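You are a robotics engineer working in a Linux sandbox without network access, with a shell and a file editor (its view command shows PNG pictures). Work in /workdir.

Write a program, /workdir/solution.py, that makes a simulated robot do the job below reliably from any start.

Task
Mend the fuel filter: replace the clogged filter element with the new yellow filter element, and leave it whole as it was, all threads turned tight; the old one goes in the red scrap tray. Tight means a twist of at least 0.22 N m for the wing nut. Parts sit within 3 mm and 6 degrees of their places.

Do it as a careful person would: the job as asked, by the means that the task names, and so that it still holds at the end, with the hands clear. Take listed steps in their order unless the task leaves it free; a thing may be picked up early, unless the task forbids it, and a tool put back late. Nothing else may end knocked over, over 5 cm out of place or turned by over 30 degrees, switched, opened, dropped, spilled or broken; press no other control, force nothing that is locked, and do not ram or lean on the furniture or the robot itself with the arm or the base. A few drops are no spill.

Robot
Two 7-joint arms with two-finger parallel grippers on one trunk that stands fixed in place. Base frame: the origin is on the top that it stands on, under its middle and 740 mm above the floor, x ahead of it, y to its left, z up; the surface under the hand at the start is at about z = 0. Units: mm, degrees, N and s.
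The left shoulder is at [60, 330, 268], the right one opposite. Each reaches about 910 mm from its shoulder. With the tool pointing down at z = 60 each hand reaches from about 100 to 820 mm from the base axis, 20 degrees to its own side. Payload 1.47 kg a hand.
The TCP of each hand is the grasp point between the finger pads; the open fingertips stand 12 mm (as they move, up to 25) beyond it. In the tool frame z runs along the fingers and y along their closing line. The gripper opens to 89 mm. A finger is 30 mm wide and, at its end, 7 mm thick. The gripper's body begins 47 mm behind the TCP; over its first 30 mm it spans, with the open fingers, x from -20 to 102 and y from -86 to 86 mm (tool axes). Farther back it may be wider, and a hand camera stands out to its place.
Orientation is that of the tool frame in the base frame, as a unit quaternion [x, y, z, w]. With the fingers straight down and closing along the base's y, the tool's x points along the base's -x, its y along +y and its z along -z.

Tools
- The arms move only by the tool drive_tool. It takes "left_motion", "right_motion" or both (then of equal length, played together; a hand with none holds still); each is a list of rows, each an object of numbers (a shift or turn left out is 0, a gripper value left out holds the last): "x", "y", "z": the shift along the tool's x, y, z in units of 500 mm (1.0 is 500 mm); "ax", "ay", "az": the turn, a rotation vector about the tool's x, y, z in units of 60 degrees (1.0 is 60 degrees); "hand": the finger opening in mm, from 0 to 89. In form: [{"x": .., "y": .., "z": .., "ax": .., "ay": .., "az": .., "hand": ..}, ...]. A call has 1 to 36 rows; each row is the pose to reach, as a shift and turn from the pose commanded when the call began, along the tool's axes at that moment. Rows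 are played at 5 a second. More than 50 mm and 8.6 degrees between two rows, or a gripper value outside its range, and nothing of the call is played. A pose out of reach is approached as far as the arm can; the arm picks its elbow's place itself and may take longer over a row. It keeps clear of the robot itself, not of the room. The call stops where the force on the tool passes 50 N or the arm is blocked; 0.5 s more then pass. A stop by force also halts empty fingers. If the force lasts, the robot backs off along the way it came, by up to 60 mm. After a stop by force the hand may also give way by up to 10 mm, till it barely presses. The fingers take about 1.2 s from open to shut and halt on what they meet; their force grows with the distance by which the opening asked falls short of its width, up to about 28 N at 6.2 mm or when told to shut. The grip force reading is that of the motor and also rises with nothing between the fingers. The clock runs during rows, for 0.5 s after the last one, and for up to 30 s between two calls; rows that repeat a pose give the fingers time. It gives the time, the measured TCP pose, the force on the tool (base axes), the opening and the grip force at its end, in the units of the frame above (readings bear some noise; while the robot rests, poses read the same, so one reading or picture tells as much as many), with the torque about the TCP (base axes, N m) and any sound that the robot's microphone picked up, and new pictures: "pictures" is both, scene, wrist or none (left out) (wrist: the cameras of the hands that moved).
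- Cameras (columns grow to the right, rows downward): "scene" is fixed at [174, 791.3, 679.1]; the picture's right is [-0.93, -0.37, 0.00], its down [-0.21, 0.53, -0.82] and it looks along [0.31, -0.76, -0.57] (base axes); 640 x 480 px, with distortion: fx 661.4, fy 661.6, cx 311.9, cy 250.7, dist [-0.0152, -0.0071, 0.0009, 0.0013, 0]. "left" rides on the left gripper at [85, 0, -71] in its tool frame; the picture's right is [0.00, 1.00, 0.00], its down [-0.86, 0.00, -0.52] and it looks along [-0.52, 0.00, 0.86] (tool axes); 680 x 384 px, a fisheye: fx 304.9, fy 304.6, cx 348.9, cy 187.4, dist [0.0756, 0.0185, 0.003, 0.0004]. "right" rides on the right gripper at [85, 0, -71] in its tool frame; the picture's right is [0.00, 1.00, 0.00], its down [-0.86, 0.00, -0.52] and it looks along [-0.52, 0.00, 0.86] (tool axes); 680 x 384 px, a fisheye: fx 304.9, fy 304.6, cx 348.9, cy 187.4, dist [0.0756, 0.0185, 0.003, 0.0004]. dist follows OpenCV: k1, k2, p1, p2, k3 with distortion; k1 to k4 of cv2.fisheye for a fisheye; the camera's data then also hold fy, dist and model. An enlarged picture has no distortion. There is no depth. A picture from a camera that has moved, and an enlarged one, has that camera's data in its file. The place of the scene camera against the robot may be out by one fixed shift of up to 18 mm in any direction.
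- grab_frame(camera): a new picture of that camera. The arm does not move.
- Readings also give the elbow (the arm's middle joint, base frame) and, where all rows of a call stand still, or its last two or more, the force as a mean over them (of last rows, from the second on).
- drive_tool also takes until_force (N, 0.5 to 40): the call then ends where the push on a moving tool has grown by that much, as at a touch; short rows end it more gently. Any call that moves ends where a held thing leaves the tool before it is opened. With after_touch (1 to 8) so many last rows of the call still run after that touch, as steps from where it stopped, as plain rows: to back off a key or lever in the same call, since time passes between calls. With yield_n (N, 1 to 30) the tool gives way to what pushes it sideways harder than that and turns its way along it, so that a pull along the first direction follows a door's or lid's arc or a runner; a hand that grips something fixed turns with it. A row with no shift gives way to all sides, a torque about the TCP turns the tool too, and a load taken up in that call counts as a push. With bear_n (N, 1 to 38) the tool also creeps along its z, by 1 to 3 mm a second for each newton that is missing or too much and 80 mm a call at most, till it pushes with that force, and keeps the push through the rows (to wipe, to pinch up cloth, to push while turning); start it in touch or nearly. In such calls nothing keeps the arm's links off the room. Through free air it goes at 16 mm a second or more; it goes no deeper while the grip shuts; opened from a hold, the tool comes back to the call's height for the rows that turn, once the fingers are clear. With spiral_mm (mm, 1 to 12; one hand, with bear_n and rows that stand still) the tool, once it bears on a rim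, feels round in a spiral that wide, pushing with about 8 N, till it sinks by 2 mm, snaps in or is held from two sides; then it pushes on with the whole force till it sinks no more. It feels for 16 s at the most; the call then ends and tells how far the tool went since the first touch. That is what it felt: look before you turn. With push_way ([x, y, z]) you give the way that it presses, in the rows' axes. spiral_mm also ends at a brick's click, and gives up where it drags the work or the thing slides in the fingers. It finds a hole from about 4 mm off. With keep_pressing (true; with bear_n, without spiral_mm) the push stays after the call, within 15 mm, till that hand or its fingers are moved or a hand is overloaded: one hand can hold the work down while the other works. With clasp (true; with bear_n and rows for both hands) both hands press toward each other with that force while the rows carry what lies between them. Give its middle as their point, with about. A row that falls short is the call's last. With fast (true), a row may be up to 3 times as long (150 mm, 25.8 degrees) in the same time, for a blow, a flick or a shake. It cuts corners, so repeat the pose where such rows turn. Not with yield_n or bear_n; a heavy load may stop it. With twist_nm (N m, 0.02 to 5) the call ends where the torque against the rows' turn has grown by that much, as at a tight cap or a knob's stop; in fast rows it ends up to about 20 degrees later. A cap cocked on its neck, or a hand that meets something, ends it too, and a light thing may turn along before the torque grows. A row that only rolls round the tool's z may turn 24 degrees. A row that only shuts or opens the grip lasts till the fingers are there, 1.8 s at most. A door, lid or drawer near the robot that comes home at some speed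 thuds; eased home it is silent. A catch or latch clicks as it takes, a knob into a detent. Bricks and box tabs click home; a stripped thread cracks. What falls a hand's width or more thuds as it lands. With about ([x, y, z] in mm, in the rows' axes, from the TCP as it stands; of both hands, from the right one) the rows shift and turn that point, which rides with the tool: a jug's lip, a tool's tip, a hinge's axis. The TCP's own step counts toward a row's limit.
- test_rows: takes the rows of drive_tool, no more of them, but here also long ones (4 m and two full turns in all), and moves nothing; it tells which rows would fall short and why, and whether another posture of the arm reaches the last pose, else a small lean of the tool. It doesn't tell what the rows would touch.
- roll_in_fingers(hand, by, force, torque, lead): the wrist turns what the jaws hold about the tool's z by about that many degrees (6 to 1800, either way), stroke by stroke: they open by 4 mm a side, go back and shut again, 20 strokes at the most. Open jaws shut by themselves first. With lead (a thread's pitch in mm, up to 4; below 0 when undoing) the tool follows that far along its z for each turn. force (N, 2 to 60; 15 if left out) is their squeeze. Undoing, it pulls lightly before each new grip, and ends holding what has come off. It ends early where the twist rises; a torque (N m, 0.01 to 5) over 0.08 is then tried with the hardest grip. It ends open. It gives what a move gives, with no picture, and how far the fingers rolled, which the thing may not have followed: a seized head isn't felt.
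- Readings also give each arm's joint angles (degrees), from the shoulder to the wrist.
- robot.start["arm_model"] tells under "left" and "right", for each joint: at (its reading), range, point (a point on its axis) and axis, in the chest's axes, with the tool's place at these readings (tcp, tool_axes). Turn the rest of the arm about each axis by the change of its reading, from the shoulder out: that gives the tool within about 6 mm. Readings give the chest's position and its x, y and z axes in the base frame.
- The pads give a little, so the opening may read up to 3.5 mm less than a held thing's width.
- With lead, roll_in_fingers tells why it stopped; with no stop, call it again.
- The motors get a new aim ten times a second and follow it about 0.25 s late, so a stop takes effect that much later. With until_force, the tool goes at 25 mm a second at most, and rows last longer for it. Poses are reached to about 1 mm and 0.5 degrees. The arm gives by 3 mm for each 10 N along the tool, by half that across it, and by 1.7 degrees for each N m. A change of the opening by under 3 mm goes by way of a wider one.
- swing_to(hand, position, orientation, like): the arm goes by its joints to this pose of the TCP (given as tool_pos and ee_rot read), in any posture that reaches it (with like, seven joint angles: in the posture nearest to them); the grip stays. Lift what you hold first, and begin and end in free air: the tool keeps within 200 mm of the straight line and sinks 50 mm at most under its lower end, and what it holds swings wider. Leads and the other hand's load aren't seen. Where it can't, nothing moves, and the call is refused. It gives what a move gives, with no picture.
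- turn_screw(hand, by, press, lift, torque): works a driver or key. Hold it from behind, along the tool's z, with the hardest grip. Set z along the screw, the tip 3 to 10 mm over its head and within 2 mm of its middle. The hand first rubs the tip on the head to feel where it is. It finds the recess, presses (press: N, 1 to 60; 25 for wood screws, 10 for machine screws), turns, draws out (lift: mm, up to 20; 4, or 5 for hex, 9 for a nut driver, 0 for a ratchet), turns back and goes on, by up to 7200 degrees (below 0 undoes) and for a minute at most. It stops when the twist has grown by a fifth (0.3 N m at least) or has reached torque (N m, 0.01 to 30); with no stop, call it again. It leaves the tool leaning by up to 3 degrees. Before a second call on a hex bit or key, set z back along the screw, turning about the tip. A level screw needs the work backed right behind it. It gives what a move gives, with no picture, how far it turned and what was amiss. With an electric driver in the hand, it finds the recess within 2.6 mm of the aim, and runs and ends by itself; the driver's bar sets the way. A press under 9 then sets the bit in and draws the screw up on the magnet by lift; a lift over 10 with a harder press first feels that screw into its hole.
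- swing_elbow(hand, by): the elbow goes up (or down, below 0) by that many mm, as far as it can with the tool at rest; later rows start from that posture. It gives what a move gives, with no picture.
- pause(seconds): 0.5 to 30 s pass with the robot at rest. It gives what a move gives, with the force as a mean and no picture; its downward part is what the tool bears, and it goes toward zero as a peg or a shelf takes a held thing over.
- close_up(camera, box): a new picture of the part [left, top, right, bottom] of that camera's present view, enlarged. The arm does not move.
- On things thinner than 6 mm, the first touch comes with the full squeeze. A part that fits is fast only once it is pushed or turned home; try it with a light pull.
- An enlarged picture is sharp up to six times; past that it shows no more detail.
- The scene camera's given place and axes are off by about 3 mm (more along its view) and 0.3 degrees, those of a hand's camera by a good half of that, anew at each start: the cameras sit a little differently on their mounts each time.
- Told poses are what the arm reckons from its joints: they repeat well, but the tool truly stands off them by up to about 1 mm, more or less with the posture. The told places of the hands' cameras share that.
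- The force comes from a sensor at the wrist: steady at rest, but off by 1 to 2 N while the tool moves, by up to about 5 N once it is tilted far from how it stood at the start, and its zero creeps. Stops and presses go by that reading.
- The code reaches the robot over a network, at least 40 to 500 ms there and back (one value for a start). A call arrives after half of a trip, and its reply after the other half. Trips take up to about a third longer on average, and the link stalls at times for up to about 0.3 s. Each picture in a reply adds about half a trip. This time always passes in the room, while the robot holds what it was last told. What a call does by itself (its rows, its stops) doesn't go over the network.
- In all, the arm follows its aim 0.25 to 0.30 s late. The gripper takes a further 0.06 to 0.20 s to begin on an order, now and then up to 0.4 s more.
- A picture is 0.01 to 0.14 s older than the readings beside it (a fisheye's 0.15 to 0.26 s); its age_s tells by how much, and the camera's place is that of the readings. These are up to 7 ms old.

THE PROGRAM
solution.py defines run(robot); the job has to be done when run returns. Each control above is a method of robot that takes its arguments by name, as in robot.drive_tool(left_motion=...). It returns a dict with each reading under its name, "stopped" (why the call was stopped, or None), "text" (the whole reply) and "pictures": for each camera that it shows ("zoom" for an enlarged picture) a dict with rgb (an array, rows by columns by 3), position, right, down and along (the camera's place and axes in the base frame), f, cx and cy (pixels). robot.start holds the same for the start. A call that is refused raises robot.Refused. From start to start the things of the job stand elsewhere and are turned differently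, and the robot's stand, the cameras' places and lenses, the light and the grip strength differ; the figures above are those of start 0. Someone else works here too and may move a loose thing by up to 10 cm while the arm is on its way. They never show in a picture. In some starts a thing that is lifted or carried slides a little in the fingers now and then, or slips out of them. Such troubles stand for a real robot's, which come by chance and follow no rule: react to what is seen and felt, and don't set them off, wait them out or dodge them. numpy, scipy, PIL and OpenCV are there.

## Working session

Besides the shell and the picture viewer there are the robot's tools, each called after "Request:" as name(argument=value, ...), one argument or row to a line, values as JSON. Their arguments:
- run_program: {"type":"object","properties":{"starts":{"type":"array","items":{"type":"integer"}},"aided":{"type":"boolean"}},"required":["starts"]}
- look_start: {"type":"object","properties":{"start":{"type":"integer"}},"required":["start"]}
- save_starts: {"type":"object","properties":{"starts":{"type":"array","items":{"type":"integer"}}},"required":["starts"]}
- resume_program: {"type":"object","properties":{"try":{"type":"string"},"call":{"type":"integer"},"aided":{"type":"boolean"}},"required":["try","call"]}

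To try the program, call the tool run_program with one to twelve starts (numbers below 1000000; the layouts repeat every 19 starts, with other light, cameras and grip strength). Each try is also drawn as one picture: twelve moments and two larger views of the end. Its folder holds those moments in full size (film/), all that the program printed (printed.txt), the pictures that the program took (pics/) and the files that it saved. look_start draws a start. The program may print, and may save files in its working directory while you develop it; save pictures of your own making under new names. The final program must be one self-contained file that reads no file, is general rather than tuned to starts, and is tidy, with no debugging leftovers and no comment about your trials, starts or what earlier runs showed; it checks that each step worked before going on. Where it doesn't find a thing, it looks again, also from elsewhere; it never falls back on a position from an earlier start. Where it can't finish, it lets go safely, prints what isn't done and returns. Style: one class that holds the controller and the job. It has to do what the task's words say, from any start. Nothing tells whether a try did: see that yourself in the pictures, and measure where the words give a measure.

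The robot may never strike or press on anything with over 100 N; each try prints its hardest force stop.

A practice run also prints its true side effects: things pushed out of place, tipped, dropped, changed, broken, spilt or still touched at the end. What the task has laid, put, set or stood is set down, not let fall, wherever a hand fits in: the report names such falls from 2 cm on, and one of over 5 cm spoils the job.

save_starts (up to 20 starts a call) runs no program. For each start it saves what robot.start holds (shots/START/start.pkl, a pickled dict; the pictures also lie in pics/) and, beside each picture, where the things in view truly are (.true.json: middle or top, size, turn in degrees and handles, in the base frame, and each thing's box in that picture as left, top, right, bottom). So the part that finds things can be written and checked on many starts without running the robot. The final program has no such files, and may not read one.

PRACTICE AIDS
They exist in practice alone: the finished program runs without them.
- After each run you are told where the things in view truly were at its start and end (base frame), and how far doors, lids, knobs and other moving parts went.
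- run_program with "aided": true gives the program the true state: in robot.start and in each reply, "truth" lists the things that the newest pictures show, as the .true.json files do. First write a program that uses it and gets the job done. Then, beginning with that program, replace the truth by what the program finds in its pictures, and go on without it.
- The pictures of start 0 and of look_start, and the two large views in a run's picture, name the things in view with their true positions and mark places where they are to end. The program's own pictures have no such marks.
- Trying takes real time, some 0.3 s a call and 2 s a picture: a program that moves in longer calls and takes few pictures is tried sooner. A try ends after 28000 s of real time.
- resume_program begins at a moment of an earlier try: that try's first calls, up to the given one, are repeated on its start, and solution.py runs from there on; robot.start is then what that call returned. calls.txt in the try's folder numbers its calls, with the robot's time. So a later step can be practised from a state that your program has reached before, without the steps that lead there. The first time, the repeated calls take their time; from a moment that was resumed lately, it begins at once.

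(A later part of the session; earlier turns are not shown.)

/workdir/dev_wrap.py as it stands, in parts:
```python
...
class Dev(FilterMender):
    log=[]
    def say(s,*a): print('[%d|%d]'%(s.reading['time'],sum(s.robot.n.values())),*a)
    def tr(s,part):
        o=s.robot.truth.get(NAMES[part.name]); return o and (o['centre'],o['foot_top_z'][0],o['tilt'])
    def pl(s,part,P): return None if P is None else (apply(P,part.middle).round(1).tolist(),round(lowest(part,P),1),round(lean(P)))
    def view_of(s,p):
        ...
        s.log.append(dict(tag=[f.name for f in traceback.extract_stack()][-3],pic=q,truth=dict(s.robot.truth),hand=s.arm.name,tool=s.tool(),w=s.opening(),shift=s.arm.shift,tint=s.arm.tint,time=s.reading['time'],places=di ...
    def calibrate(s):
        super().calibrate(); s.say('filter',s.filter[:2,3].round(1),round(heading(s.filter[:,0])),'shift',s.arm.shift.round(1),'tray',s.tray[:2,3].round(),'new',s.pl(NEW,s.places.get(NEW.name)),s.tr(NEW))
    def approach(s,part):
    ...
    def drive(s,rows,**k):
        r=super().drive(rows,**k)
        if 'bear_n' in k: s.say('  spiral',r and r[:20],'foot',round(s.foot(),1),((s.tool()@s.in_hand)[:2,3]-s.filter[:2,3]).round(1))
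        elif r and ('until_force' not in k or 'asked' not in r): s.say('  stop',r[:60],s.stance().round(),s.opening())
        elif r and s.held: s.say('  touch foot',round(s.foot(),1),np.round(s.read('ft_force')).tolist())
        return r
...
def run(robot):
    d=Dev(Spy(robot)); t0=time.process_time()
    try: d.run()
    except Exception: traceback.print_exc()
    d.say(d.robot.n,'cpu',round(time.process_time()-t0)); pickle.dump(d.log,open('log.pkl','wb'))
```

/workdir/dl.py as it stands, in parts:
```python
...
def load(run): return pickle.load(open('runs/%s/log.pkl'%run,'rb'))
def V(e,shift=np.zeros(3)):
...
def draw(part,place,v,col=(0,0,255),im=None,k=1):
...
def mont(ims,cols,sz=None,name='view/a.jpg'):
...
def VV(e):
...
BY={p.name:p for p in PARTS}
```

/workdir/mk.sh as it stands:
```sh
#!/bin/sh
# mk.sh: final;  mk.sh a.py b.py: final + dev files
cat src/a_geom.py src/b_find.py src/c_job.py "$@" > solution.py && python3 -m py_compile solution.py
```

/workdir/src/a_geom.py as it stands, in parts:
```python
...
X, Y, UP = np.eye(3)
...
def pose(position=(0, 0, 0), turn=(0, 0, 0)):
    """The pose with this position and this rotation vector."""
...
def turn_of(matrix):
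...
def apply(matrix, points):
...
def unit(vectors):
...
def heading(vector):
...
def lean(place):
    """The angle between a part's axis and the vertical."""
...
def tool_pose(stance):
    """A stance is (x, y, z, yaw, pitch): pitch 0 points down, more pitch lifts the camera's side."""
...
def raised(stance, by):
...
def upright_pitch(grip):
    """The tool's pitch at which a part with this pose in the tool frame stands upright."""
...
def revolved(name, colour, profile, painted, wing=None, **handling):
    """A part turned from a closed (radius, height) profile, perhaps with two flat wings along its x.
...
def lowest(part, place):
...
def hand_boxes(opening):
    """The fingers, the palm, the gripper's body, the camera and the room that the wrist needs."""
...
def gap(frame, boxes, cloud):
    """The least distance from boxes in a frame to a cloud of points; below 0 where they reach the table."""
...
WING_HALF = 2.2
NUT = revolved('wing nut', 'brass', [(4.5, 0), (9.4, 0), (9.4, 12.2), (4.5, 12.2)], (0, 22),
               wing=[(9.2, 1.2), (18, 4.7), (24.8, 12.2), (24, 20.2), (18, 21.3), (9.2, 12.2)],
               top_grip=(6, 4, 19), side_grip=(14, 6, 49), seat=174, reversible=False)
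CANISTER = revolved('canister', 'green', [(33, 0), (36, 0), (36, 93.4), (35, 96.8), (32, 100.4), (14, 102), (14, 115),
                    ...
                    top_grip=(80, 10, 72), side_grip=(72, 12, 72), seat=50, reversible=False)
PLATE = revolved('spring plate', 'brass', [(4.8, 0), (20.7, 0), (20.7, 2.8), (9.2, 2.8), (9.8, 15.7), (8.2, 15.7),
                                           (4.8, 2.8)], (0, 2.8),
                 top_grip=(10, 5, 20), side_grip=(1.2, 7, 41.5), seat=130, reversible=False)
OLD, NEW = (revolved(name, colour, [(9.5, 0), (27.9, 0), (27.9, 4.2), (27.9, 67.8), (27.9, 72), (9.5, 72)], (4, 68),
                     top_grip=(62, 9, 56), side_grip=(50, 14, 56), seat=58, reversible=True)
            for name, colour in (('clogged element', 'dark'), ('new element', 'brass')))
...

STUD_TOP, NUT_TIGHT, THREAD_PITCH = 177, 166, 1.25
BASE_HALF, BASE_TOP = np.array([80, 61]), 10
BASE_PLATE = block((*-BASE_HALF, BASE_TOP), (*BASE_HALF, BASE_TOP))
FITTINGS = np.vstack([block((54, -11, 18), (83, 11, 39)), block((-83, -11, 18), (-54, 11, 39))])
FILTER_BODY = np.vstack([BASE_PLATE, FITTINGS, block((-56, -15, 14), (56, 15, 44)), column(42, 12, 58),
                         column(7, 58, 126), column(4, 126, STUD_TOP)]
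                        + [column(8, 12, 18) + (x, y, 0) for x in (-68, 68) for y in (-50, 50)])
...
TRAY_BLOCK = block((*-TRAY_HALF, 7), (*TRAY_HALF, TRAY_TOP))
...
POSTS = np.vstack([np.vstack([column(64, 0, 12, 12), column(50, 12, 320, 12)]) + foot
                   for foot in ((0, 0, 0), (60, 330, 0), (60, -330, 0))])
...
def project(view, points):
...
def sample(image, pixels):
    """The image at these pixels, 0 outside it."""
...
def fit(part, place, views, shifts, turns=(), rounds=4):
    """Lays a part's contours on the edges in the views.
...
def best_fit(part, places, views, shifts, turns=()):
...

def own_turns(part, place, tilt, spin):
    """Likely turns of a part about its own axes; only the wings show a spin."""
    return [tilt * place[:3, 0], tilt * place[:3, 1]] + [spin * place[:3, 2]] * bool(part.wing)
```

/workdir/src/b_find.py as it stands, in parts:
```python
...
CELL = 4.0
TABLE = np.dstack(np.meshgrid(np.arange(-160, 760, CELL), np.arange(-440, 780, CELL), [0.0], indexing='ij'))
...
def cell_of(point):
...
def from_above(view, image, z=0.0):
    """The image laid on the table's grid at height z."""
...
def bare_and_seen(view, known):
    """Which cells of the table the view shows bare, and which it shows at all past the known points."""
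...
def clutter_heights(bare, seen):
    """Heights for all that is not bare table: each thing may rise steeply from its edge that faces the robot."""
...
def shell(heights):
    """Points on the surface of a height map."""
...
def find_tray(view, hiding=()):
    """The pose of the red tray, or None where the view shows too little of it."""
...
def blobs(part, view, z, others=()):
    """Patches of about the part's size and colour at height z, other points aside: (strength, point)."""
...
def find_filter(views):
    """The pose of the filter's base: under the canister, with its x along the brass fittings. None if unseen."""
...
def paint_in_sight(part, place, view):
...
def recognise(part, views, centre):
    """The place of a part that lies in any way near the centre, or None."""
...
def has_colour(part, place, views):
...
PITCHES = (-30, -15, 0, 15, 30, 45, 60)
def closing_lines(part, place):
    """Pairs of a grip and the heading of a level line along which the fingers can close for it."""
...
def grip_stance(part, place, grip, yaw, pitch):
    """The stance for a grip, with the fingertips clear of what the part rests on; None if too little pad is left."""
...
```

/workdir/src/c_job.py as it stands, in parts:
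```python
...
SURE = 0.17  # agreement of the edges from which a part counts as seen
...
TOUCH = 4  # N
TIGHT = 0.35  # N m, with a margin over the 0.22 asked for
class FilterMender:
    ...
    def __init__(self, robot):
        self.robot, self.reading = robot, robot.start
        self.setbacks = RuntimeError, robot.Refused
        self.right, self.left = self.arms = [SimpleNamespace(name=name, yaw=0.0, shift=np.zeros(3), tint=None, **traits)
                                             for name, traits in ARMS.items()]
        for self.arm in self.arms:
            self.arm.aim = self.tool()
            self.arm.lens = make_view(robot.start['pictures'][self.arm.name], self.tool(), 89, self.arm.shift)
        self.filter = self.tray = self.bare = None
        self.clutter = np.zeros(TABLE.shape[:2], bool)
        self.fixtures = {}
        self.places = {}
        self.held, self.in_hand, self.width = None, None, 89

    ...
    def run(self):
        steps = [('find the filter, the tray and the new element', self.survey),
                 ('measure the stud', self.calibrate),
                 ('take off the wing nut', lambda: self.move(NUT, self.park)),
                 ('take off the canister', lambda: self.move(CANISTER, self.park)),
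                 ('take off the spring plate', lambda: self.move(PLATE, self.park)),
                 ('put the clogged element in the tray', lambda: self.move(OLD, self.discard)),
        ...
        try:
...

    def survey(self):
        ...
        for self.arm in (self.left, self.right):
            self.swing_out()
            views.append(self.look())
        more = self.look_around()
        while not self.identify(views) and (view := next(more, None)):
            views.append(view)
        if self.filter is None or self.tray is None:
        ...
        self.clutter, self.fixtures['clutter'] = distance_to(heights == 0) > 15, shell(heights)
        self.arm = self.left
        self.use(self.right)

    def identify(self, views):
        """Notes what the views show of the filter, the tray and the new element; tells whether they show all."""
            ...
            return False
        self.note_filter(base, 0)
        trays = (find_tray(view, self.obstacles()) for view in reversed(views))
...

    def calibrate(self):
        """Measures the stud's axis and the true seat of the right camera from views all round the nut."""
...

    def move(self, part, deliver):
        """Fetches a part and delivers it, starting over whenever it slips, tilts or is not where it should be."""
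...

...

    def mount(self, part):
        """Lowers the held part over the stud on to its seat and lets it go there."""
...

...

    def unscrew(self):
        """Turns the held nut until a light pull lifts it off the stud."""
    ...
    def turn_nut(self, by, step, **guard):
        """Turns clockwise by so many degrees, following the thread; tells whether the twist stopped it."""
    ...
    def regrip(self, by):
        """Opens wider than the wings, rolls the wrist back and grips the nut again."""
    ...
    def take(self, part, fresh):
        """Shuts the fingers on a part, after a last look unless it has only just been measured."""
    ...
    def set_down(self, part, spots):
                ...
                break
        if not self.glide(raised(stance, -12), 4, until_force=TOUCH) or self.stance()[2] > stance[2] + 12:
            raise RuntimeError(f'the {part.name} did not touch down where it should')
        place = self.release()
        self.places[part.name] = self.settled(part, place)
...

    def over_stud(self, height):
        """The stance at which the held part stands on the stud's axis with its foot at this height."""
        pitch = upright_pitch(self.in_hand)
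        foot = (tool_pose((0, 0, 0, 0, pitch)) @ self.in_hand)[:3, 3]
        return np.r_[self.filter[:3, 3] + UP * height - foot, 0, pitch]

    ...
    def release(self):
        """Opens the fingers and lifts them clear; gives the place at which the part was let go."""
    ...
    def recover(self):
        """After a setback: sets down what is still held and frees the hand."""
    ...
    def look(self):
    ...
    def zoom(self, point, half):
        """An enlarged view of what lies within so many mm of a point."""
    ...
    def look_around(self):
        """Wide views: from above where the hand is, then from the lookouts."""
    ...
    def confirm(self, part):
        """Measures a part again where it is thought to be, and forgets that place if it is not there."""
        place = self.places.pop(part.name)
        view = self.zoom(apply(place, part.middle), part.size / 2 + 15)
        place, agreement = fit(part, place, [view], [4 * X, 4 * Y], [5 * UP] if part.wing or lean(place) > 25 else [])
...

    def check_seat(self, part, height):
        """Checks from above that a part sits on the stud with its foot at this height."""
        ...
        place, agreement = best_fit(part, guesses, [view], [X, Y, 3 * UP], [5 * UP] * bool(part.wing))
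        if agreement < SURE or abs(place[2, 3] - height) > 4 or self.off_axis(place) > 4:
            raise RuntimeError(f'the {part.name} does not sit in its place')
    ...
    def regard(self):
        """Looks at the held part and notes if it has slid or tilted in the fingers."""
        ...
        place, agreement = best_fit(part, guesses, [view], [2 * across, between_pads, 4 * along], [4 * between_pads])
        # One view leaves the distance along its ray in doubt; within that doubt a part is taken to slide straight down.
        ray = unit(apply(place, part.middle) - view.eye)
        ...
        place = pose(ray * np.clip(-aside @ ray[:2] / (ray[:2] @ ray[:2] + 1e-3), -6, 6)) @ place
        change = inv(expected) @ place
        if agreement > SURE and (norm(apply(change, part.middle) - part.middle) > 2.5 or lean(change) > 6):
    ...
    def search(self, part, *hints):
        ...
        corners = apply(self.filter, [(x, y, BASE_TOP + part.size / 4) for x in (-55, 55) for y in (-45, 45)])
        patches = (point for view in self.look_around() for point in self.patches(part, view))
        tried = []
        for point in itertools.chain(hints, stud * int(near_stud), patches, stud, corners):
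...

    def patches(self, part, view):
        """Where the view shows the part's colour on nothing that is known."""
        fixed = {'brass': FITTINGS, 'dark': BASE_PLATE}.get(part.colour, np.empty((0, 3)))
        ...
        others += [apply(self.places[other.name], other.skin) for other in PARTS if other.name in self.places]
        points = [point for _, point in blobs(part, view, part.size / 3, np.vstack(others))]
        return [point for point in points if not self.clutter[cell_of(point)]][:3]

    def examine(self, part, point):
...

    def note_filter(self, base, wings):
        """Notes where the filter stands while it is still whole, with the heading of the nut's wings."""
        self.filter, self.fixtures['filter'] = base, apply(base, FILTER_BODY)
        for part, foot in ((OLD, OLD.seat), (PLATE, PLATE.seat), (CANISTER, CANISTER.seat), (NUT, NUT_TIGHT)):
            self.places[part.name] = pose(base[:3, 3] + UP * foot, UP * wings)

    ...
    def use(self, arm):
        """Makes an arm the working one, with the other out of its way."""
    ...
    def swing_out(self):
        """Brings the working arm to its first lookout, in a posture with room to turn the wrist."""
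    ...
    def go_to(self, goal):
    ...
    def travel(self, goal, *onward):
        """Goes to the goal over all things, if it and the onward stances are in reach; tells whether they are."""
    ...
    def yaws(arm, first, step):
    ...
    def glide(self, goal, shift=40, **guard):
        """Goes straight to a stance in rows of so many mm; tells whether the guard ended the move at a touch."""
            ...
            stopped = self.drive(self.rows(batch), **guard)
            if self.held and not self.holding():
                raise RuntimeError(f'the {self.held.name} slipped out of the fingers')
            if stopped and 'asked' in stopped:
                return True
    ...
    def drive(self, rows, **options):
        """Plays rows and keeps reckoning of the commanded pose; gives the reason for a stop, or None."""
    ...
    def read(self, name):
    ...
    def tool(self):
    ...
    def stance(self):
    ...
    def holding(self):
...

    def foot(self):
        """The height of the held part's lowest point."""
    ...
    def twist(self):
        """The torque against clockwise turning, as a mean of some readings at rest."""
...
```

View /workdir/view/a.jpg

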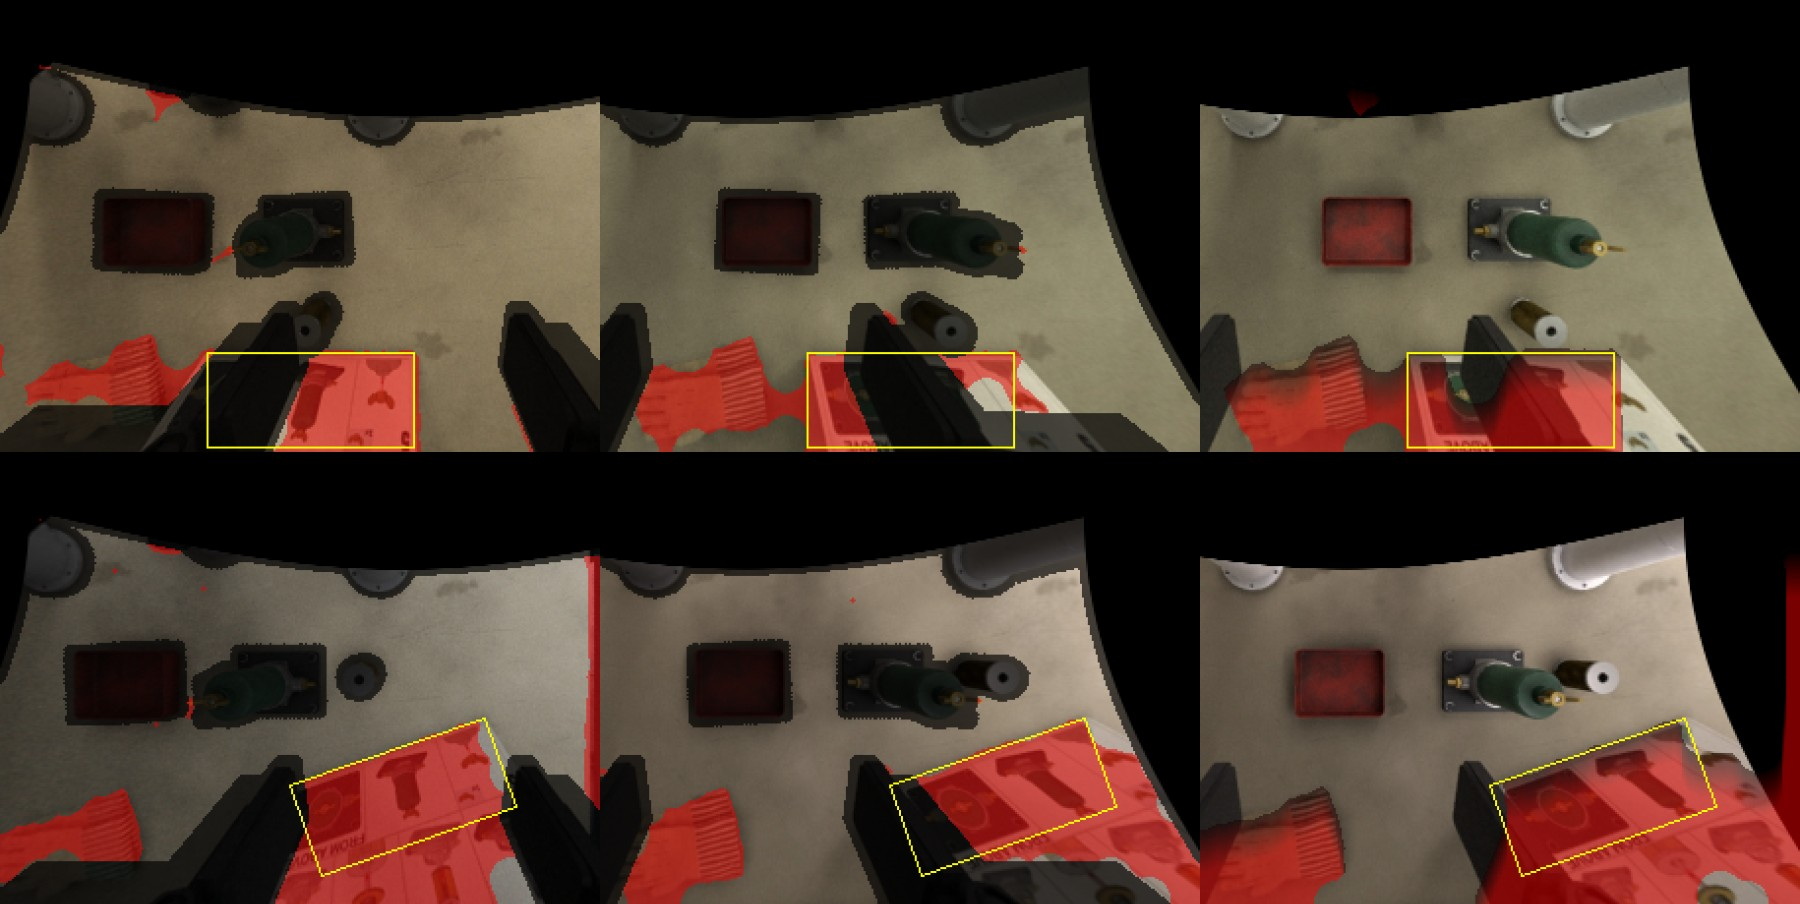

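```bash
cd /workdir && cat > ed.py <<'EOF'
class Ed:
    def __init__(s,f): s.f=f; s.t=open(f).read()
    def __call__(s,a,b):
        assert s.t.count(a)==1,(s.t.count(a),a)
        s.t=s.t.replace(a,b); open(s.f,'w').write(s.t)
    def span(s,a,z,b):
        assert s.t.count(a)==1,(s.t.count(a),a)
        i=s.t.index(a); j=s.t.index(z,i); s.t=s.t[:i]+b+s.t[j:]; open(s.f,'w').write(s.t)
A,B,C=Ed('src/a_geom.py'),Ed('src/b_find.py'),Ed('src/c_job.py')
EOF
python3 - <<'EOF'
from ed import *
A.span("NUT = revolved(","               top_grip=(6","""NUT = revolved('wing nut', 'brass', [(4.5, 0), (9.5, 0), (9.5, 12.3), (4.5, 12.3)], (0, 22),
               wing=[(9.3, 1.2), (18.2, 4.7), (25, 12.3), (24.2, 20.4), (18.2, 21.5), (9.3, 12.3)],
""")
A("""[(4.8, 0), (20.7, 0), (20.7, 2.8), (9.2, 2.8), (9.8, 15.7), (8.2, 15.7),
                                           (4.8, 2.8)]""","""[(4.8, 0), (20.9, 0), (20.9, 2.8), (9.3, 2.8), (9.9, 15.9), (8.3, 15.9),
                                           (4.8, 2.8)]""")
A("STUD_TOP, NUT_TIGHT, THREAD_PITCH = 177, 166, 1.25\n","STUD_TOP, NUT_TIGHT, THREAD_PITCH = 177, 166, 1.25\nTHREAD_TURN = 2187  # degrees from where the nut first bites to where it is tight\n")
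A('''def own_turns(''','''def ray_to(part, place, view):
    return unit(apply(place, part.middle) - view.eye)


def depth_settled(part, place, view, expected, axes):
    """One view leaves the distance in doubt: slides a place along its ray to agree with the expected one on these axes."""
    ray = ray_to(part, place, view)
    miss = apply(expected, part.middle) - apply(place, part.middle)
    return pose(ray * np.clip((miss * axes) @ ray / ((ray * axes) @ ray + 1e-3), -6, 6)) @ place


def own_turns(''')
C("""            self.swing_out()
            views.append(self.look())
""","""            self.swing_out()
            for opening in (0, 89):  # shut and open, the fingers hide different parts of the bench
                self.drive([{'hand': opening}])
                views.append(self.look())
""")
C("""        self.arm = self.left
        self.use(self.right)

""","\n")
C("('measure the stud', self.calibrate),","('measure the stud', self.measure_stud),")
C.span("    def calibrate(self):","    def move(self",'''    def measure_stud(self):
        self.arm = self.right
        with contextlib.suppress(*self.setbacks):
            self.use(self.left)
            self.calibrate(((0, 270), (0, 215), (120, 215)))
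        self.use(self.right)
        self.calibrate(((0, 270), (0, 203), (-90, 203), (-179, 203), (-90, 240)))

    def calibrate(self, tour):
        """Measures the stud's axis and the true seat of the camera from views of the nut, each at a (yaw, z)."""
        nut, equations, sightings = self.places[NUT.name], [], []
        for yaw, z in tour:
            if not self.travel((*nut[:2, 3], z if sightings else 270, yaw, 0)):
                continue
            view = self.zoom(apply(nut, NUT.middle), 40)
            guesses = [nut @ pose(turn=spin * UP) for spin in range(0, 1 if sightings else 180, 15)]
            place, agreement = best_fit(NUT, guesses, [view], [3 * X, 3 * Y, 4 * ray_to(NUT, nut, view)], [5 * UP])
            if agreement > SURE:
                nut = depth_settled(NUT, place, view, self.places[NUT.name], UP)
                equations.append(np.c_[X, Y, -view.tool[:3, :3]])
                sightings.append(place[:3, 3] - UP * NUT_TIGHT)
        if len(sightings) < 3:
            raise RuntimeError('the wing nut does not show on the filter')
        solution = np.linalg.lstsq(np.vstack(equations), np.hstack(sightings), rcond=None)[0]
        self.arm.shift, self.wings = solution[2:], heading(nut[:, 0])
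        self.note_filter(pose((*solution[:2], 0), turn_of(self.filter)))

''')
C("self.note_filter(base, 0)","self.note_filter(base)")
C('''    def note_filter(self, base, wings):
        """Notes where the filter stands while it is still whole, with the heading of the nut's wings."""''','''    def note_filter(self, base):
        """Notes where the filter stands while it is still whole."""''')
C("UP * foot, UP * wings)","UP * foot, UP * self.wings)")
C("        self.filter = self.tray = self.bare = None\n","        self.filter = self.tray = self.bare = None\n        self.wings = 0.0\n")
C.span("    def mount(self, part):","    def unscrew(self):",'''    def mount(self, part, yaw=0):
        """Lowers the held part over the stud on to its seat and lets it go there."""
        self.go_to(self.over_stud(STUD_TOP + 25, yaw))
        self.regard()
        if abs(upright_pitch(self.in_hand)) >= 12:
            raise RuntimeError(f'the {part.name} has tilted in the fingers')
        self.glide(self.over_stud(STUD_TOP + 12, yaw))
        self.glide(self.over_stud(part.seat - 5, yaw), 3, until_force=TOUCH)
        # The nut's seat lies so close under the stud's end that only feeling round tells that it is there.
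        if part is NUT:
            self.feel_round()
        for _ in range(3):
            if self.foot() > part.seat + 3:
                self.regard()
            if self.foot() > part.seat + 3:
                self.feel_round()
        if self.foot() > part.seat + 6:
            raise RuntimeError(f'the {part.name} does not go down on the stud')
        self.release()
        self.check_seat(part, part.seat)

    def feel_round(self):
        self.drive([{}, {}], bear_n=8, spiral_mm=5)
        self.check_hold()

    def screw_on(self, nut):
        """Starts the nut so that its wings end as they were, runs it down and tightens it."""
        turn = self.wings + THREAD_TURN - heading((self.tool() @ self.in_hand)[:, 0]) + self.stance()[3]
        self.mount(nut, max(self.yaws(self.arm, turn, 180)))
        self.take(nut, True)
        idle = []
        for _ in range(20):
            idle.append(self.read('wrist_torque')[2])
            step = 15 if self.foot() > NUT_TIGHT + 2.5 else 5
            if self.turn_nut(np.clip(180 + self.stance()[3], 0, 180), step, twist_nm=0.15):
                break
            self.regrip(-180)
        for _ in range(40):
            if self.twist() - np.median(idle[-5:]) >= TIGHT:
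                break
            self.turn_nut(2, 2)
        else:
            raise RuntimeError('the wing nut does not get tight')
        if self.foot() > NUT_TIGHT + 2:
            raise RuntimeError('the wing nut binds before it is home')
        self.release()
        self.check_seat(nut, NUT_TIGHT)

''')
C("    def over_stud(self, height):","    def over_stud(self, height, yaw):")
C("""        foot = (tool_pose((0, 0, 0, 0, pitch)) @ self.in_hand)[:3, 3]
        return np.r_[self.filter[:3, 3] + UP * height - foot, 0, pitch]""","""        foot = (tool_pose((0, 0, 0, yaw, pitch)) @ self.in_hand)[:3, 3]
        return np.r_[self.filter[:3, 3] + UP * height - foot, yaw, pitch]""")
C("""        if not self.glide(raised(stance, -12), 4, until_force=TOUCH) or self.stance()[2] > stance[2] + 12:
            raise RuntimeError(f'the {part.name} did not touch down where it should')
""","""        floor = lowest(part, tool_pose(stance) @ self.in_hand)
        touched = self.glide(raised(stance, -12), 4, until_force=TOUCH)
        if self.foot() > floor + 5:
            self.regard()
        if not touched or self.foot() > floor + 12:
            self.bare &= norm(TABLE[..., :2] - stance[:2], axis=2) > 60
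            raise RuntimeError(f'the {part.name} did not touch down where it should')
""")
C("""            if self.held and not self.holding():
                raise RuntimeError(f'the {self.held.name} slipped out of the fingers')
""","""            self.check_hold()
""")
C("""    def foot(self):""","""    def check_hold(self):
        if self.held and not self.holding():
            raise RuntimeError(f'the {self.held.name} slipped out of the fingers')

    def foot(self):""")
C.span("        place = self.places.pop(part.name)\n        view","    def check_seat",'''        expected = self.places.pop(part.name)
        view = self.zoom(apply(expected, part.middle), part.size / 2 + 15)
        turns = [5 * UP] if part.wing or lean(expected) > 25 else []
        place, agreement = fit(part, expected, [view], [4 * X, 4 * Y, 2 * ray_to(part, expected, view)], turns)
        place = depth_settled(part, place, view, expected, UP)
        if agreement > SURE and abs(place[2, 3] - expected[2, 3]) < 2 and has_colour(part, place, [view]):
            self.places[part.name] = place
        return part.name in self.places

''')
C("""        if agreement < SURE or abs(place[2, 3] - height) > 4""","""        place = depth_settled(part, place, view, guesses[0], X + Y)
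        if agreement < SURE or abs(place[2, 3] - height) > 4""")
C.span("        # One view leaves the distance along its ray","        change = inv","        place = depth_settled(part, place, view, expected, X + Y)\n")
C("""        patches = (point for view in self.look_around() for point in self.patches(part, view))
""","""        last = self.stance()[:2]
        patches = (point for view in self.look_around() for point in self.patches(part, view, last))
""")
C('''    def patches(self, part, view):
        """Where the view shows the part's colour on nothing that is known."""''','''    def patches(self, part, view, near):
        """Where the view shows the part's colour on nothing that is known; strong and near patches first."""''')
C("""        points = [point for _, point in blobs(part, view, part.size / 3, np.vstack(others))]
        return [point for point in points if not self.clutter[cell_of(point)]][:3]
""","""        found = blobs(part, view, part.size / 3, np.vstack(others))
        found.sort(key=lambda blob: (150 + norm(blob[1][:2] - near)) / blob[0])
        return [point for _, point in found if not self.clutter[cell_of(point)]][:3]
""")
D=Ed('dev_wrap.py')
D("""    def calibrate(s):
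        super().calibrate();""","""    def calibrate(s,t):
        super().calibrate(t);""")
D("round(lowest(part,P),1)","round(float(lowest(part,P)),1)")
D("r and r[:20]","r and r[-25:]")
D("""return o and (o['centre'],o['foot_top_z'][0],o['tilt'])""","""return o and (o['centre'],o['foot_top_z'][0],o['tilt'],o['yaw'])""")
D("    def say(s,*a): print('[%d|%d]'%(s.reading['time'],sum(s.robot.n.values())),*a)","    def say(s,*a): s.lines.append(' '.join(map(str,['[%d|%d]'%(s.reading['time'],sum(s.robot.n.values())),*a])))")
D("    log=[]\n","    log=[]; lines=[]\n    def recover(s): s.say('SETBACK',__import__('sys').exc_info()[1]); super().recover()\n")
D("pickle.dump(d.log,open('log.pkl','wb'))","pickle.dump(d.log,open('log.pkl','wb')); open('log.txt','w').write('\\n'.join(d.lines)+'\\n')")
EOF
./mk.sh dev_wrap.py
```

```text
(no output)
```

Request:
run_program(
  starts=[0,3,11,17],
  aided=true,
)

```text
start 0: the program ran to its end; ended at 460 s after 228 calls; force stops 0; side effects: none; picture: runs/017_start0/film.png
truly, at the start (base frame, mm): yellow filter element middle [472.0, 209.0, 36.0], turned 177.0 degrees; filter canister middle [305.0, 180.0, 108.0], turned -90.0 degrees; wing nut middle [305.0, 180.0, 177.0], turned -90.0 degrees; red scrap tray top [305.0, -105.0, 4.0], turned -90.0 degrees; scrap tray middle [305.0, -105.0, 18.0], turned -90.0 degrees
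truly, at the end (base frame, mm): yellow filter element middle [472.0, 209.0, 36.0], turned 177.0 degrees; filter canister middle [305.0, 180.0, 108.0], turned -90.0 degrees; wing nut middle [535.0, -27.0, 9.0], turned -11.0 degrees; red scrap tray top [305.0, -105.0, 4.0], turned -90.0 degrees; scrap tray middle [305.0, -105.0, 18.0], turned -90.0 degrees
Trying again: the wing nut slipped out of the fingers.
Trying again: no hand can get at the wing nut.
Trying again: no hand can get at the wing nut.
Trying again: no hand can get at the wing nut.
Trying again: no hand can get at the wing nut.
Trying again: no hand can get at the wing nut.
Trying again: no hand can get at the wing nut.
Trying again: no hand can get at the wing nut.
Trying again: no hand can get at the wing nut.
Trying again: no hand can get at the wing nut.
Gave up: the wing nut could not be brought to its place. Not done: take off the wing nut; take off the canister; take off the spring plate; put the clogged element in the tray; fit the new element; fit the spring plate; fit the canister; screw the wing nut on tight; see that the clogged element is still in the tray.

start 3: the program ran to its end; ended at 1080 s after 3280 calls; force stops 0; side effects: none; picture: runs/017_start3/film.png
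truly, at the start (base frame, mm): yellow filter element middle [177.0, 318.0, 36.0], turned -22.0 degrees; filter canister middle [305.0, 130.0, 108.0], turned -90.0 degrees; wing nut middle [305.0, 130.0, 177.0], turned -90.0 degrees; red scrap tray top [305.0, -155.0, 4.0], turned -90.0 degrees; leaflet middle [524.0, 349.0, 133.0], turned -77.0 degrees
truly, at the end (base frame, mm): yellow filter element middle [177.0, 318.0, 36.0], turned -22.0 degrees; spring plate middle [339.0, 270.0, 9.0], turned -60.0 degrees; filter canister middle [190.0, 0.0, 58.0], turned -90.0 degrees; wing nut middle [430.0, 1.0, 11.0], turned 4.0 degrees; clogged filter element middle [306.0, -155.0, 40.0], turned -90.0 degrees; red scrap tray top [305.0, -155.0, 4.0], turned -90.0 degrees; leaflet middle [524.0, 349.0, 133.0], turned -77.0 degrees; scrap tray middle [305.0, -155.0, 18.0], turned -90.0 degrees
Trying again: no hand can get at the new element.
Trying again: no hand can get at the new element.
Trying again: no hand can get at the new element.
Trying again: no hand can get at the new element.
Trying again: no hand can get at the new element.
Trying again: no hand can get at the new element.
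Trying again: no hand can get at the new element.
Trying again: no hand can get at the new element.
Trying again: no hand can get at the new element.
Trying again: no hand can get at the new element.
Gave up: the new element could not be brought to its place. Not done: fit the new element; fit the spring plate; fit the canister; screw the wing nut on tight; see that the clogged element is still in the tray.

start 11: the program ran to its end; ended at 659 s after 385 calls; force stops 0; side effects: none; picture: runs/017_start11/film.png
truly, at the start (base frame, mm): yellow filter element middle [209.0, 266.0, 36.0], turned -102.0 degrees; filter canister middle [305.0, -20.0, 108.0], turned -90.0 degrees; wing nut middle [305.0, -20.0, 177.0], turned -90.0 degrees; red scrap tray top [305.0, -305.0, 4.0], turned -90.0 degrees; leaflet middle [536.0, -24.0, 133.0], turned -92.0 degrees; scrap tray middle [305.0, -305.0, 18.0], turned -90.0 degrees
truly, at the end (base frame, mm): yellow filter element middle [304.0, -20.0, 94.0], turned -117.0 degrees; filter canister middle [306.0, -20.0, 108.0], turned -89.0 degrees; wing nut middle [305.0, -20.0, 177.0], turned -94.0 degrees; clogged filter element middle [305.0, -306.0, 40.0], turned -90.0 degrees; red scrap tray top [305.0, -305.0, 4.0], turned -90.0 degrees; scrap tray middle [305.0, -305.0, 18.0], turned -90.0 degrees
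Trying again: the right arm stopped short (out of reach).
The filter is mended.

start 17: the program ran to its end; ended at 691 s after 417 calls; force stops 0; side effects: none; picture: runs/017_start17/film.png
truly, at the start (base frame, mm): yellow filter element middle [198.0, 323.0, 36.0], turned 118.0 degrees; filter canister middle [305.0, 130.0, 108.0], turned -90.0 degrees; wing nut middle [305.0, 130.0, 177.0], turned -90.0 degrees; red scrap tray top [305.0, -155.0, 4.0], turned -90.0 degrees; scrap tray middle [305.0, -155.0, 18.0], turned -90.0 degrees
truly, at the end (base frame, mm): yellow filter element middle [305.0, 130.0, 94.0], turned 73.0 degrees; filter canister middle [306.0, 130.0, 108.0], turned -91.0 degrees; wing nut middle [305.0, 130.0, 177.0], turned -92.0 degrees; clogged filter element middle [306.0, -156.0, 40.0], turned -86.0 degrees; red scrap tray top [305.0, -155.0, 4.0], turned -90.0 degrees; leaflet middle [575.0, 334.0, 133.0], turned -106.0 degrees; scrap tray middle [305.0, -155.0, 18.0], turned -90.0 degrees
Trying again: the right arm stopped short (stopped in row 11 (right hand): the held thing left the tool; the commanded pose is now the measured one).
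The filter is mended.
```

```bash
cd /workdir; for s in 0 3; do echo "== $s"; cut -c1-175 runs/017_start$s/log.txt | head -${N:-22}; done; for s in 11 17; do echo "== $s"; grep -v "touch foot" runs/017_start$s/log.txt | cut -c1-160; done
```

```text
== 0
[43|28] filter [305.5 180.7] -93 shift [ 2.4  1.2 -1.7] tray [ 304. -104.] new ([473.0, 212.6, 36.0], 0.0, 0) ([472.0, 209.0, 36.0], 0.0, 0, 177.0)
[78|51] filter [305.1 180.2] -93 shift [-2.8 -1.   4.9] tray [ 304. -104.] new ([473.0, 212.6, 36.0], 0.0, 0) ([472.0, 209.0, 36.0], 0.0, 0, 177.0)
[80|53] grip wing nut right [305.0, 180.0, 193.0, -90.0, 0.0] 19
[186|83]   touch foot 172.9 [-1.0, -0.0, -0.0]
[207|94]   stop stopped in row 1 (right hand): the held thing left the tool; [429.  60. 231.  -0.   0.] 0.0
[207|94] SETBACK the wing nut slipped out of the fingers
[227|110]   examine right [532.0, -24.0, 18.0] ([535.4, -26.8, 8.8], -0.7, 89) ([535.0, -27.0, 9.0], -7.0, 90, -11.0)
[227|110] SETBACK no hand can get at the wing nut
[256|126]   examine right [536.0, -28.0, 18.0] ([535.5, -26.7, 7.8], -1.7, 90) ([535.0, -27.0, 9.0], -7.0, 90, -11.0)
[256|126] SETBACK no hand can get at the wing nut
[281|140]   examine right [536.0, -24.0, 18.0] ([535.3, -26.3, 9.2], -0.8, 92) ([535.0, -27.0, 9.0], -7.0, 90, -11.0)
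[281|140] SETBACK no hand can get at the wing nut
[308|154]   examine right [536.0, -20.0, 18.0] ([535.4, -26.4, 9.1], -0.5, 91) ([535.0, -27.0, 9.0], -7.0, 90, -11.0)
[308|154] SETBACK no hand can get at the wing nut
[335|168]   examine right [536.0, -20.0, 18.0] ([535.4, -26.5, 8.5], -1.2, 91) ([535.0, -27.0, 9.0], -7.0, 90, -11.0)
[335|168] SETBACK no hand can get at the wing nut
[362|182]   examine right [540.0, -24.0, 18.0] ([535.3, -26.3, 8.4], -1.3, 91) ([535.0, -27.0, 9.0], -7.0, 90, -11.0)
[362|182] SETBACK no hand can get at the wing nut
[390|196]   examine right [536.0, -20.0, 18.0] ([535.5, -26.5, 8.8], -0.7, 91) ([535.0, -27.0, 9.0], -7.0, 90, -11.0)
[390|196] SETBACK no hand can get at the wing nut
[416|210]   examine right [540.0, -24.0, 18.0] ([535.4, -26.3, 8.7], -1.3, 91) ([535.0, -27.0, 9.0], -7.0, 90, -11.0)
[416|210] SETBACK no hand can get at the wing nut
== 3
[34|28] filter [305.7 130.8] -93 shift [-1.6  1.7  2.4] tray [ 304. -154.] new ([174.4, 326.6, 36.0], 0.0, 0) ([177.0, 318.0, 36.0], 0.0, 0, -22.0)
[61|50] filter [305.5 130. ] -93 shift [-1.9 -1.2  3.7] tray [ 304. -154.] new ([174.4, 326.6, 36.0], 0.0, 0) ([177.0, 318.0, 36.0], 0.0, 0, -22.0)
[62|52] grip wing nut right [306.0, 130.0, 193.0, -90.0, 0.0] 19
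[178|91]   over [430.0, -0.0, 27.0, 0.0, -0.0]
[187|95]   touch foot -1.1 [0.0, -0.0, 0.0]
[194|101] grip canister right [306.0, 130.0, 138.0, 0.0, 0.0] 72
[216|115]   over [190.0, 0.0, 88.0, 0.0, 0.0]
[226|119]   touch foot -0.2 [-0.0, -1.0, -2.0]
[232|125] grip spring plate right [306.0, 130.0, 160.0, 0.0, 0.0] 20
[250|138]   over [339.0, 270.0, 30.0, 30.0, -0.0]
[259|142]   touch foot -0.4 [-0.0, 0.0, 1.0]
[268|150] grip clogged element right [306.0, 130.0, 133.0, 0.0, 0.0] 56
[293|169]   over [306.0, -156.0, 79.0, 0.0, -0.0]
[303|173]   touch foot 4.1 [0.0, -0.0, 1.0]
[320|421] SETBACK no hand can get at the new element
[360|430]   examine left [628.0, 172.0, 30.0] None ([177.0, 318.0, 36.0], 0.0, 0, -22.0)
[360|470]   examine left [756.0, 40.0, 30.0] None ([177.0, 318.0, 36.0], 0.0, 0, -22.0)
[390|497]   examine right [180.0, 304.0, 30.0] ([177.2, 319.1, 35.1], -1.0, 0) ([177.0, 318.0, 36.0], 0.0, 0, -22.0)
[406|741] SETBACK no hand can get at the new element
[439|746]   examine left [632.0, 168.0, 30.0] None ([177.0, 318.0, 36.0], 0.0, 0, -22.0)
[439|786]   examine left [756.0, 40.0, 30.0] None ([177.0, 318.0, 36.0], 0.0, 0, -22.0)
[466|814]   examine right [180.0, 304.0, 30.0] ([177.3, 318.9, 35.3], -0.8, 0) ([177.0, 318.0, 36.0], 0.0, 0, -22.0)
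== 11
[35|28] filter [305.7 -20.1] -93 shift [-0.4 -0.5  2.7] tray [ 302. -306.] new ([207.3, 268.7, 36.0], 0.0, 0) ([209.0, 266.0, 36.0], 0.0, 0, -102.0)
[60|50] filter [304.7 -19.6] -93 shift [-1.1 -0.2  1. ] tray [ 302. -306.] new ([207.3, 268.7, 36.0], 0.0, 0) ([209.0, 266.0, 36.0], 0.0, 0, -102.0)
[61|52] grip wing nut right [305.0, -20.0, 193.0, -90.0, 0.0] 19
[174|91]   over [370.0, 240.0, 27.0, 0.0, -0.0]
[192|102] grip canister right [305.0, -20.0, 138.0, 0.0, 0.0] 72
[214|116]   over [340.0, 150.0, 88.0, 0.0, -0.0]
[230|126] grip spring plate right [305.0, -20.0, 160.0, 0.0, 0.0] 20
[247|139]   over [190.0, -150.0, 30.0, 0.0, 0.0]
[265|150] SETBACK the right arm stopped short (out of reach)
[270|155] grip clogged element right [305.0, -20.0, 133.0, 0.0, 0.0] 56
[296|174]   over [304.0, -306.0, 79.0, 0.0, -0.0]
[316|187] grip new element right [207.0, 269.0, 75.0, 15.0, 0.0] 56
[353|209]   seat new element ([304.0, -20.0, 94.0], 58.0, 0, -117.0)
[356|212] grip spring plate right [190.0, -150.0, 30.0, 0.0, 0.0] 20
[390|234]   seat spring plate ([306.0, -20.0, 139.0], 130.0, 0, -89.0)
[392|236] grip canister right [339.0, 150.0, 88.0, 0.0, 0.0] 72
[430|259]   seat canister ([306.0, -20.0, 108.0], 50.0, 0, -89.0)
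[434|262] grip wing nut right [369.0, 240.0, 27.0, -0.0, 0.0] 19
[472|281]   spiral e is now the measured one foot 171.5 [-0.6  1.1]
[476|285]   seat wing nut ([305.0, -20.0, 185.0], 174.0, 0, -64.0)
[478|287] grip wing nut right [305.0, -20.0, 201.0, -63.0, 0.0] 19
[589|318]   stop stopped in row 21 (right hand): the torque grew by the amoun [305. -20. 194. -95.   0.] 17.6
[601|329]   twist 0.1 yaw -98.8 foot 166.8
[605|333]   twist 0.09 yaw -100.8 foot 166.8
[609|337]   twist 0.14 yaw -102.8 foot 166.8
[614|341]   twist 0.15 yaw -104.8 foot 166.8
[618|345]   twist 0.2 yaw -106.8 foot 166.8
[622|349]   twist 0.19 yaw -108.8 foot 166.9
[626|353]   twist 0.25 yaw -110.8 foot 166.9
[630|357]   twist 0.28 yaw -112.8 foot 166.9
[634|361]   twist 0.26 yaw -114.8 foot 166.9
[638|365]   twist 0.35 yaw -116.8 foot 166.9
[643|369]   twist 0.38 yaw -118.8 foot 166.9
[647|373]   seat wing nut ([305.0, -20.0, 177.0], 166.0, 0, -94.0)
[658|385] {'swing_to': 2, 'drive_tool': 209, 'pause': 89, 'grab_frame': 6, 'test_rows': 36, 'close_up': 43} cpu 17
== 17
[34|28] filter [304.7 129.6] -87 shift [-0.3 -1.  -0.1] tray [ 304. -158.] new ([197.2, 321.4, 36.0], 0.0, 0) ([198.0, 323.0, 36.0], 0.0, 0, 118.0)
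[59|50] filter [304.9 129.9] -87 shift [ 1.6  0.7 -2.3] tray [ 304. -158.] new ([197.2, 321.4, 36.0], 0.0, 0) ([198.0, 323.0, 36.0], 0.0, 0, 118.0)
[61|52] grip wing nut right [305.0, 130.0, 193.0, -90.0, 0.0] 19
[174|91]   over [429.0, 0.0, 27.0, 0.0, -0.0]
[190|101] grip canister right [305.0, 130.0, 138.0, 0.0, 0.0] 72
[212|115]   over [191.0, 0.0, 88.0, 0.0, 0.0]
[227|125] grip spring plate right [305.0, 130.0, 160.0, 0.0, 0.0] 20
[245|138]   over [190.0, 120.0, 30.0, 0.0, 0.0]
[261|148] grip clogged element right [305.0, 130.0, 133.0, 0.0, 0.0] 56
[273|155]   stop stopped in row 11 (right hand): the held thing left the tool [306. 130. 180.  -0.   0.] 7.7
[273|155] SETBACK the right arm stopped short (stopped in row 11 (right hand): the held thing left the tool; the commanded pose is now the measured one)
[286|168]   examine right [305.0, 130.0, 112.0] ([304.5, 129.3, 93.2], 57.2, 0) ([305.0, 129.0, 94.0], 58.0, 0, -90.0)
[292|170] grip clogged element right [305.0, 129.0, 132.0, 0.0, 0.0] 56
[317|189]   over [306.0, -156.0, 79.0, 0.0, 0.0]
[339|213] grip new element right [197.0, 321.0, 75.0, 45.0, 0.0] 56
[378|236]   seat new element ([305.0, 130.0, 94.0], 58.0, 0, 73.0)
[380|238] grip spring plate right [190.0, 121.0, 30.0, 0.0, 0.0] 20
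[414|260]   seat spring plate ([306.0, 130.0, 139.0], 130.0, 0, -90.0)
[416|262] grip canister right [190.0, 0.0, 88.0, 0.0, 0.0] 72
[454|285]   seat canister ([306.0, 130.0, 108.0], 50.0, 0, -91.0)
[456|287] grip wing nut right [429.0, -0.0, 27.0, -2.0, 0.0] 19
[489|305]   spiral e is now the measured one foot 172.9 [-0.   0.7]
[492|309]   seat wing nut ([305.0, 130.0, 185.0], 174.0, 0, -63.0)
[492|310] grip wing nut right [305.0, 130.0, 201.0, -63.0, 0.0] 19
[610|341]   stop stopped in row 21 (right hand): the torque grew by the amoun [305. 130. 194. -94.  -0.] 17.5
[621|352]   twist 0.08 yaw -97.9 foot 166.5
[626|356]   twist 0.09 yaw -99.9 foot 166.5
[630|360]   twist 0.14 yaw -101.9 foot 166.5
[634|364]   twist 0.1 yaw -103.9 foot 166.5
[638|368]   twist 0.22 yaw -105.9 foot 166.5
[642|372]   twist 0.27 yaw -107.9 foot 166.5
[647|376]   twist 0.23 yaw -109.9 foot 166.5
[651|380]   twist 0.32 yaw -111.9 foot 166.5
[655|384]   twist 0.32 yaw -113.9 foot 166.5
[659|388]   twist 0.46 yaw -115.9 foot 166.5
[663|392]   seat wing nut ([305.0, 130.0, 177.0], 166.0, 0, -92.0)
[681|409]   examine right [288.0, -160.0, 30.0] ([306.4, -155.8, 38.7], 2.6, 0) ([306.0, -156.0, 40.0], 4.0, 0, -86.0)
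[690|417] {'swing_to': 2, 'drive_tool': 217, 'pause': 92, 'grab_frame': 7, 'test_rows': 51, 'close_up': 48} cpu 22
```

```bash
cd /workdir && sed -n '143,151p' runs/017_start11/calls.txt | tr '\n' ';'; echo; cat > t13.py <<'EOF'
exec(open('dl.py').read())
L=load('017_start17'); ims=[]
e=[e for e in L if e['tag']=='confirm'][-1]; v=VV(e); P=L[L.index(e)-1]['places']['clogged element'] if False else None
i=[k for k,x in enumerate(L) if x['tag']=='confirm'][-1]; P=L[i-1]['places']['clogged element']
Q,q=fit(OLD,P,[v],[4*X,4*Y,2*ray_to(OLD,P,v)]); Q=depth_settled(OLD,Q,v,P,UP); pts=paint_in_sight(OLD,Q,v)
print(P[:3,3],Q[:3,3],q,sample(v.colours['dark'],project(v,pts)).mean(),len(pts)); ims.append(draw(OLD,Q,v))
L=load('017_start0'); vs=[VV(e) for e in L[:4]]; T={}
for e in L: T={**e['truth'],**T}
base=find_filter(vs); known=[apply(base,FILTER_BODY),POSTS]+[apply(P,BY[n].skin) for n,P in L[4]['places'].items()]
tray=find_tray(vs[3],np.vstack(known)); known=np.vstack(known+[apply(tray,TRAY_BLOCK)])
bare,seen=np.any([bare_and_seen(v,known) for v in vs],axis=0); H=clutter_heights(bare,seen)
im=from_above(vs[3],vs[3].rgb)[:,:,::-1].copy(); im[H>0]=im[H>0]//2; im[...,2]+=(H*0.45).astype(np.uint8)
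o=T['leaflet']; P=apply(pose([*o['centre'][:2],0],UP*o['yaw']),np.array([[1,1,0],[1,-1,0],[-1,-1,0],[-1,1,0]])*np.array(o['size'])/2)
cv2.polylines(im,[((P[:,:2]-TABLE[0,0,:2])/CELL)[:,::-1].astype(np.int32)],True,(0,255,255),1); cv2.circle(im,cell_of(np.array([535,-27]))[::-1],5,(0,255,0),1); ims.append(im)
ex=[e for e in L if e['tag']=='examine'][:2]; ims+=[V(e).rgb[:,:,::-1] for e in ex]
P=recognise(NUT,[VV(e) for e in ex],np.array([532,-24,18.])); P=pose(-lowest(NUT,P)*UP)@P; print(P.round(2)); sh=shell(H)
for g,l in closing_lines(NUT,P):
    for yaw in(l-90,l+90):
        print(g,round(yaw),[None if (st:=grip_stance(NUT,P,g,yaw,p)) is None else (round(gap(tool_pose(st),hand_boxes(71),sh)),round(gap(tool_pose(st),hand_boxes(71),apply(P,NUT.skin)))) for p in PITCHES])
mont(ims,4,480)
EOF
rm -f view/a.jpg; python3 t13.py
```

```text
143 257.3 s drive_tool;144 259.0 s drive_tool;145 261.2 s drive_tool;146 262.3 s pause;147 262.4 s close_up;148 263.0 s test_rows;149 263.8 s drive_tool;150 265.4 s drive_tool;151 266.6 s pause;
[ 306.21181007 -155.65348362    3.99978531] [ 305.71781857 -155.69709813    3.99964762] 0.5050855278968811 0.23548353 424
[[ 9.5000e-01 -2.7000e-01 -1.8000e-01  5.3769e+02]
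 [-1.8000e-01  3.0000e-02 -9.8000e-01 -1.5910e+01]
 [ 2.7000e-01  9.6000e-01 -2.0000e-02  9.7500e+00]
 [ 0.0000e+00  0.0000e+00  0.0000e+00  1.0000e+00]]
(14, 6, 49) -101 [(-55, 11), (-46, 11), (-34, 11), (-28, 11), (-30, 11), (-26, 11), (-29, 11)]
(14, 6, 49) 79 [(-30, 11), (-28, 11), (-34, 11), (-46, 11), (-55, 11), (-55, 11), (-56, 11)]
```

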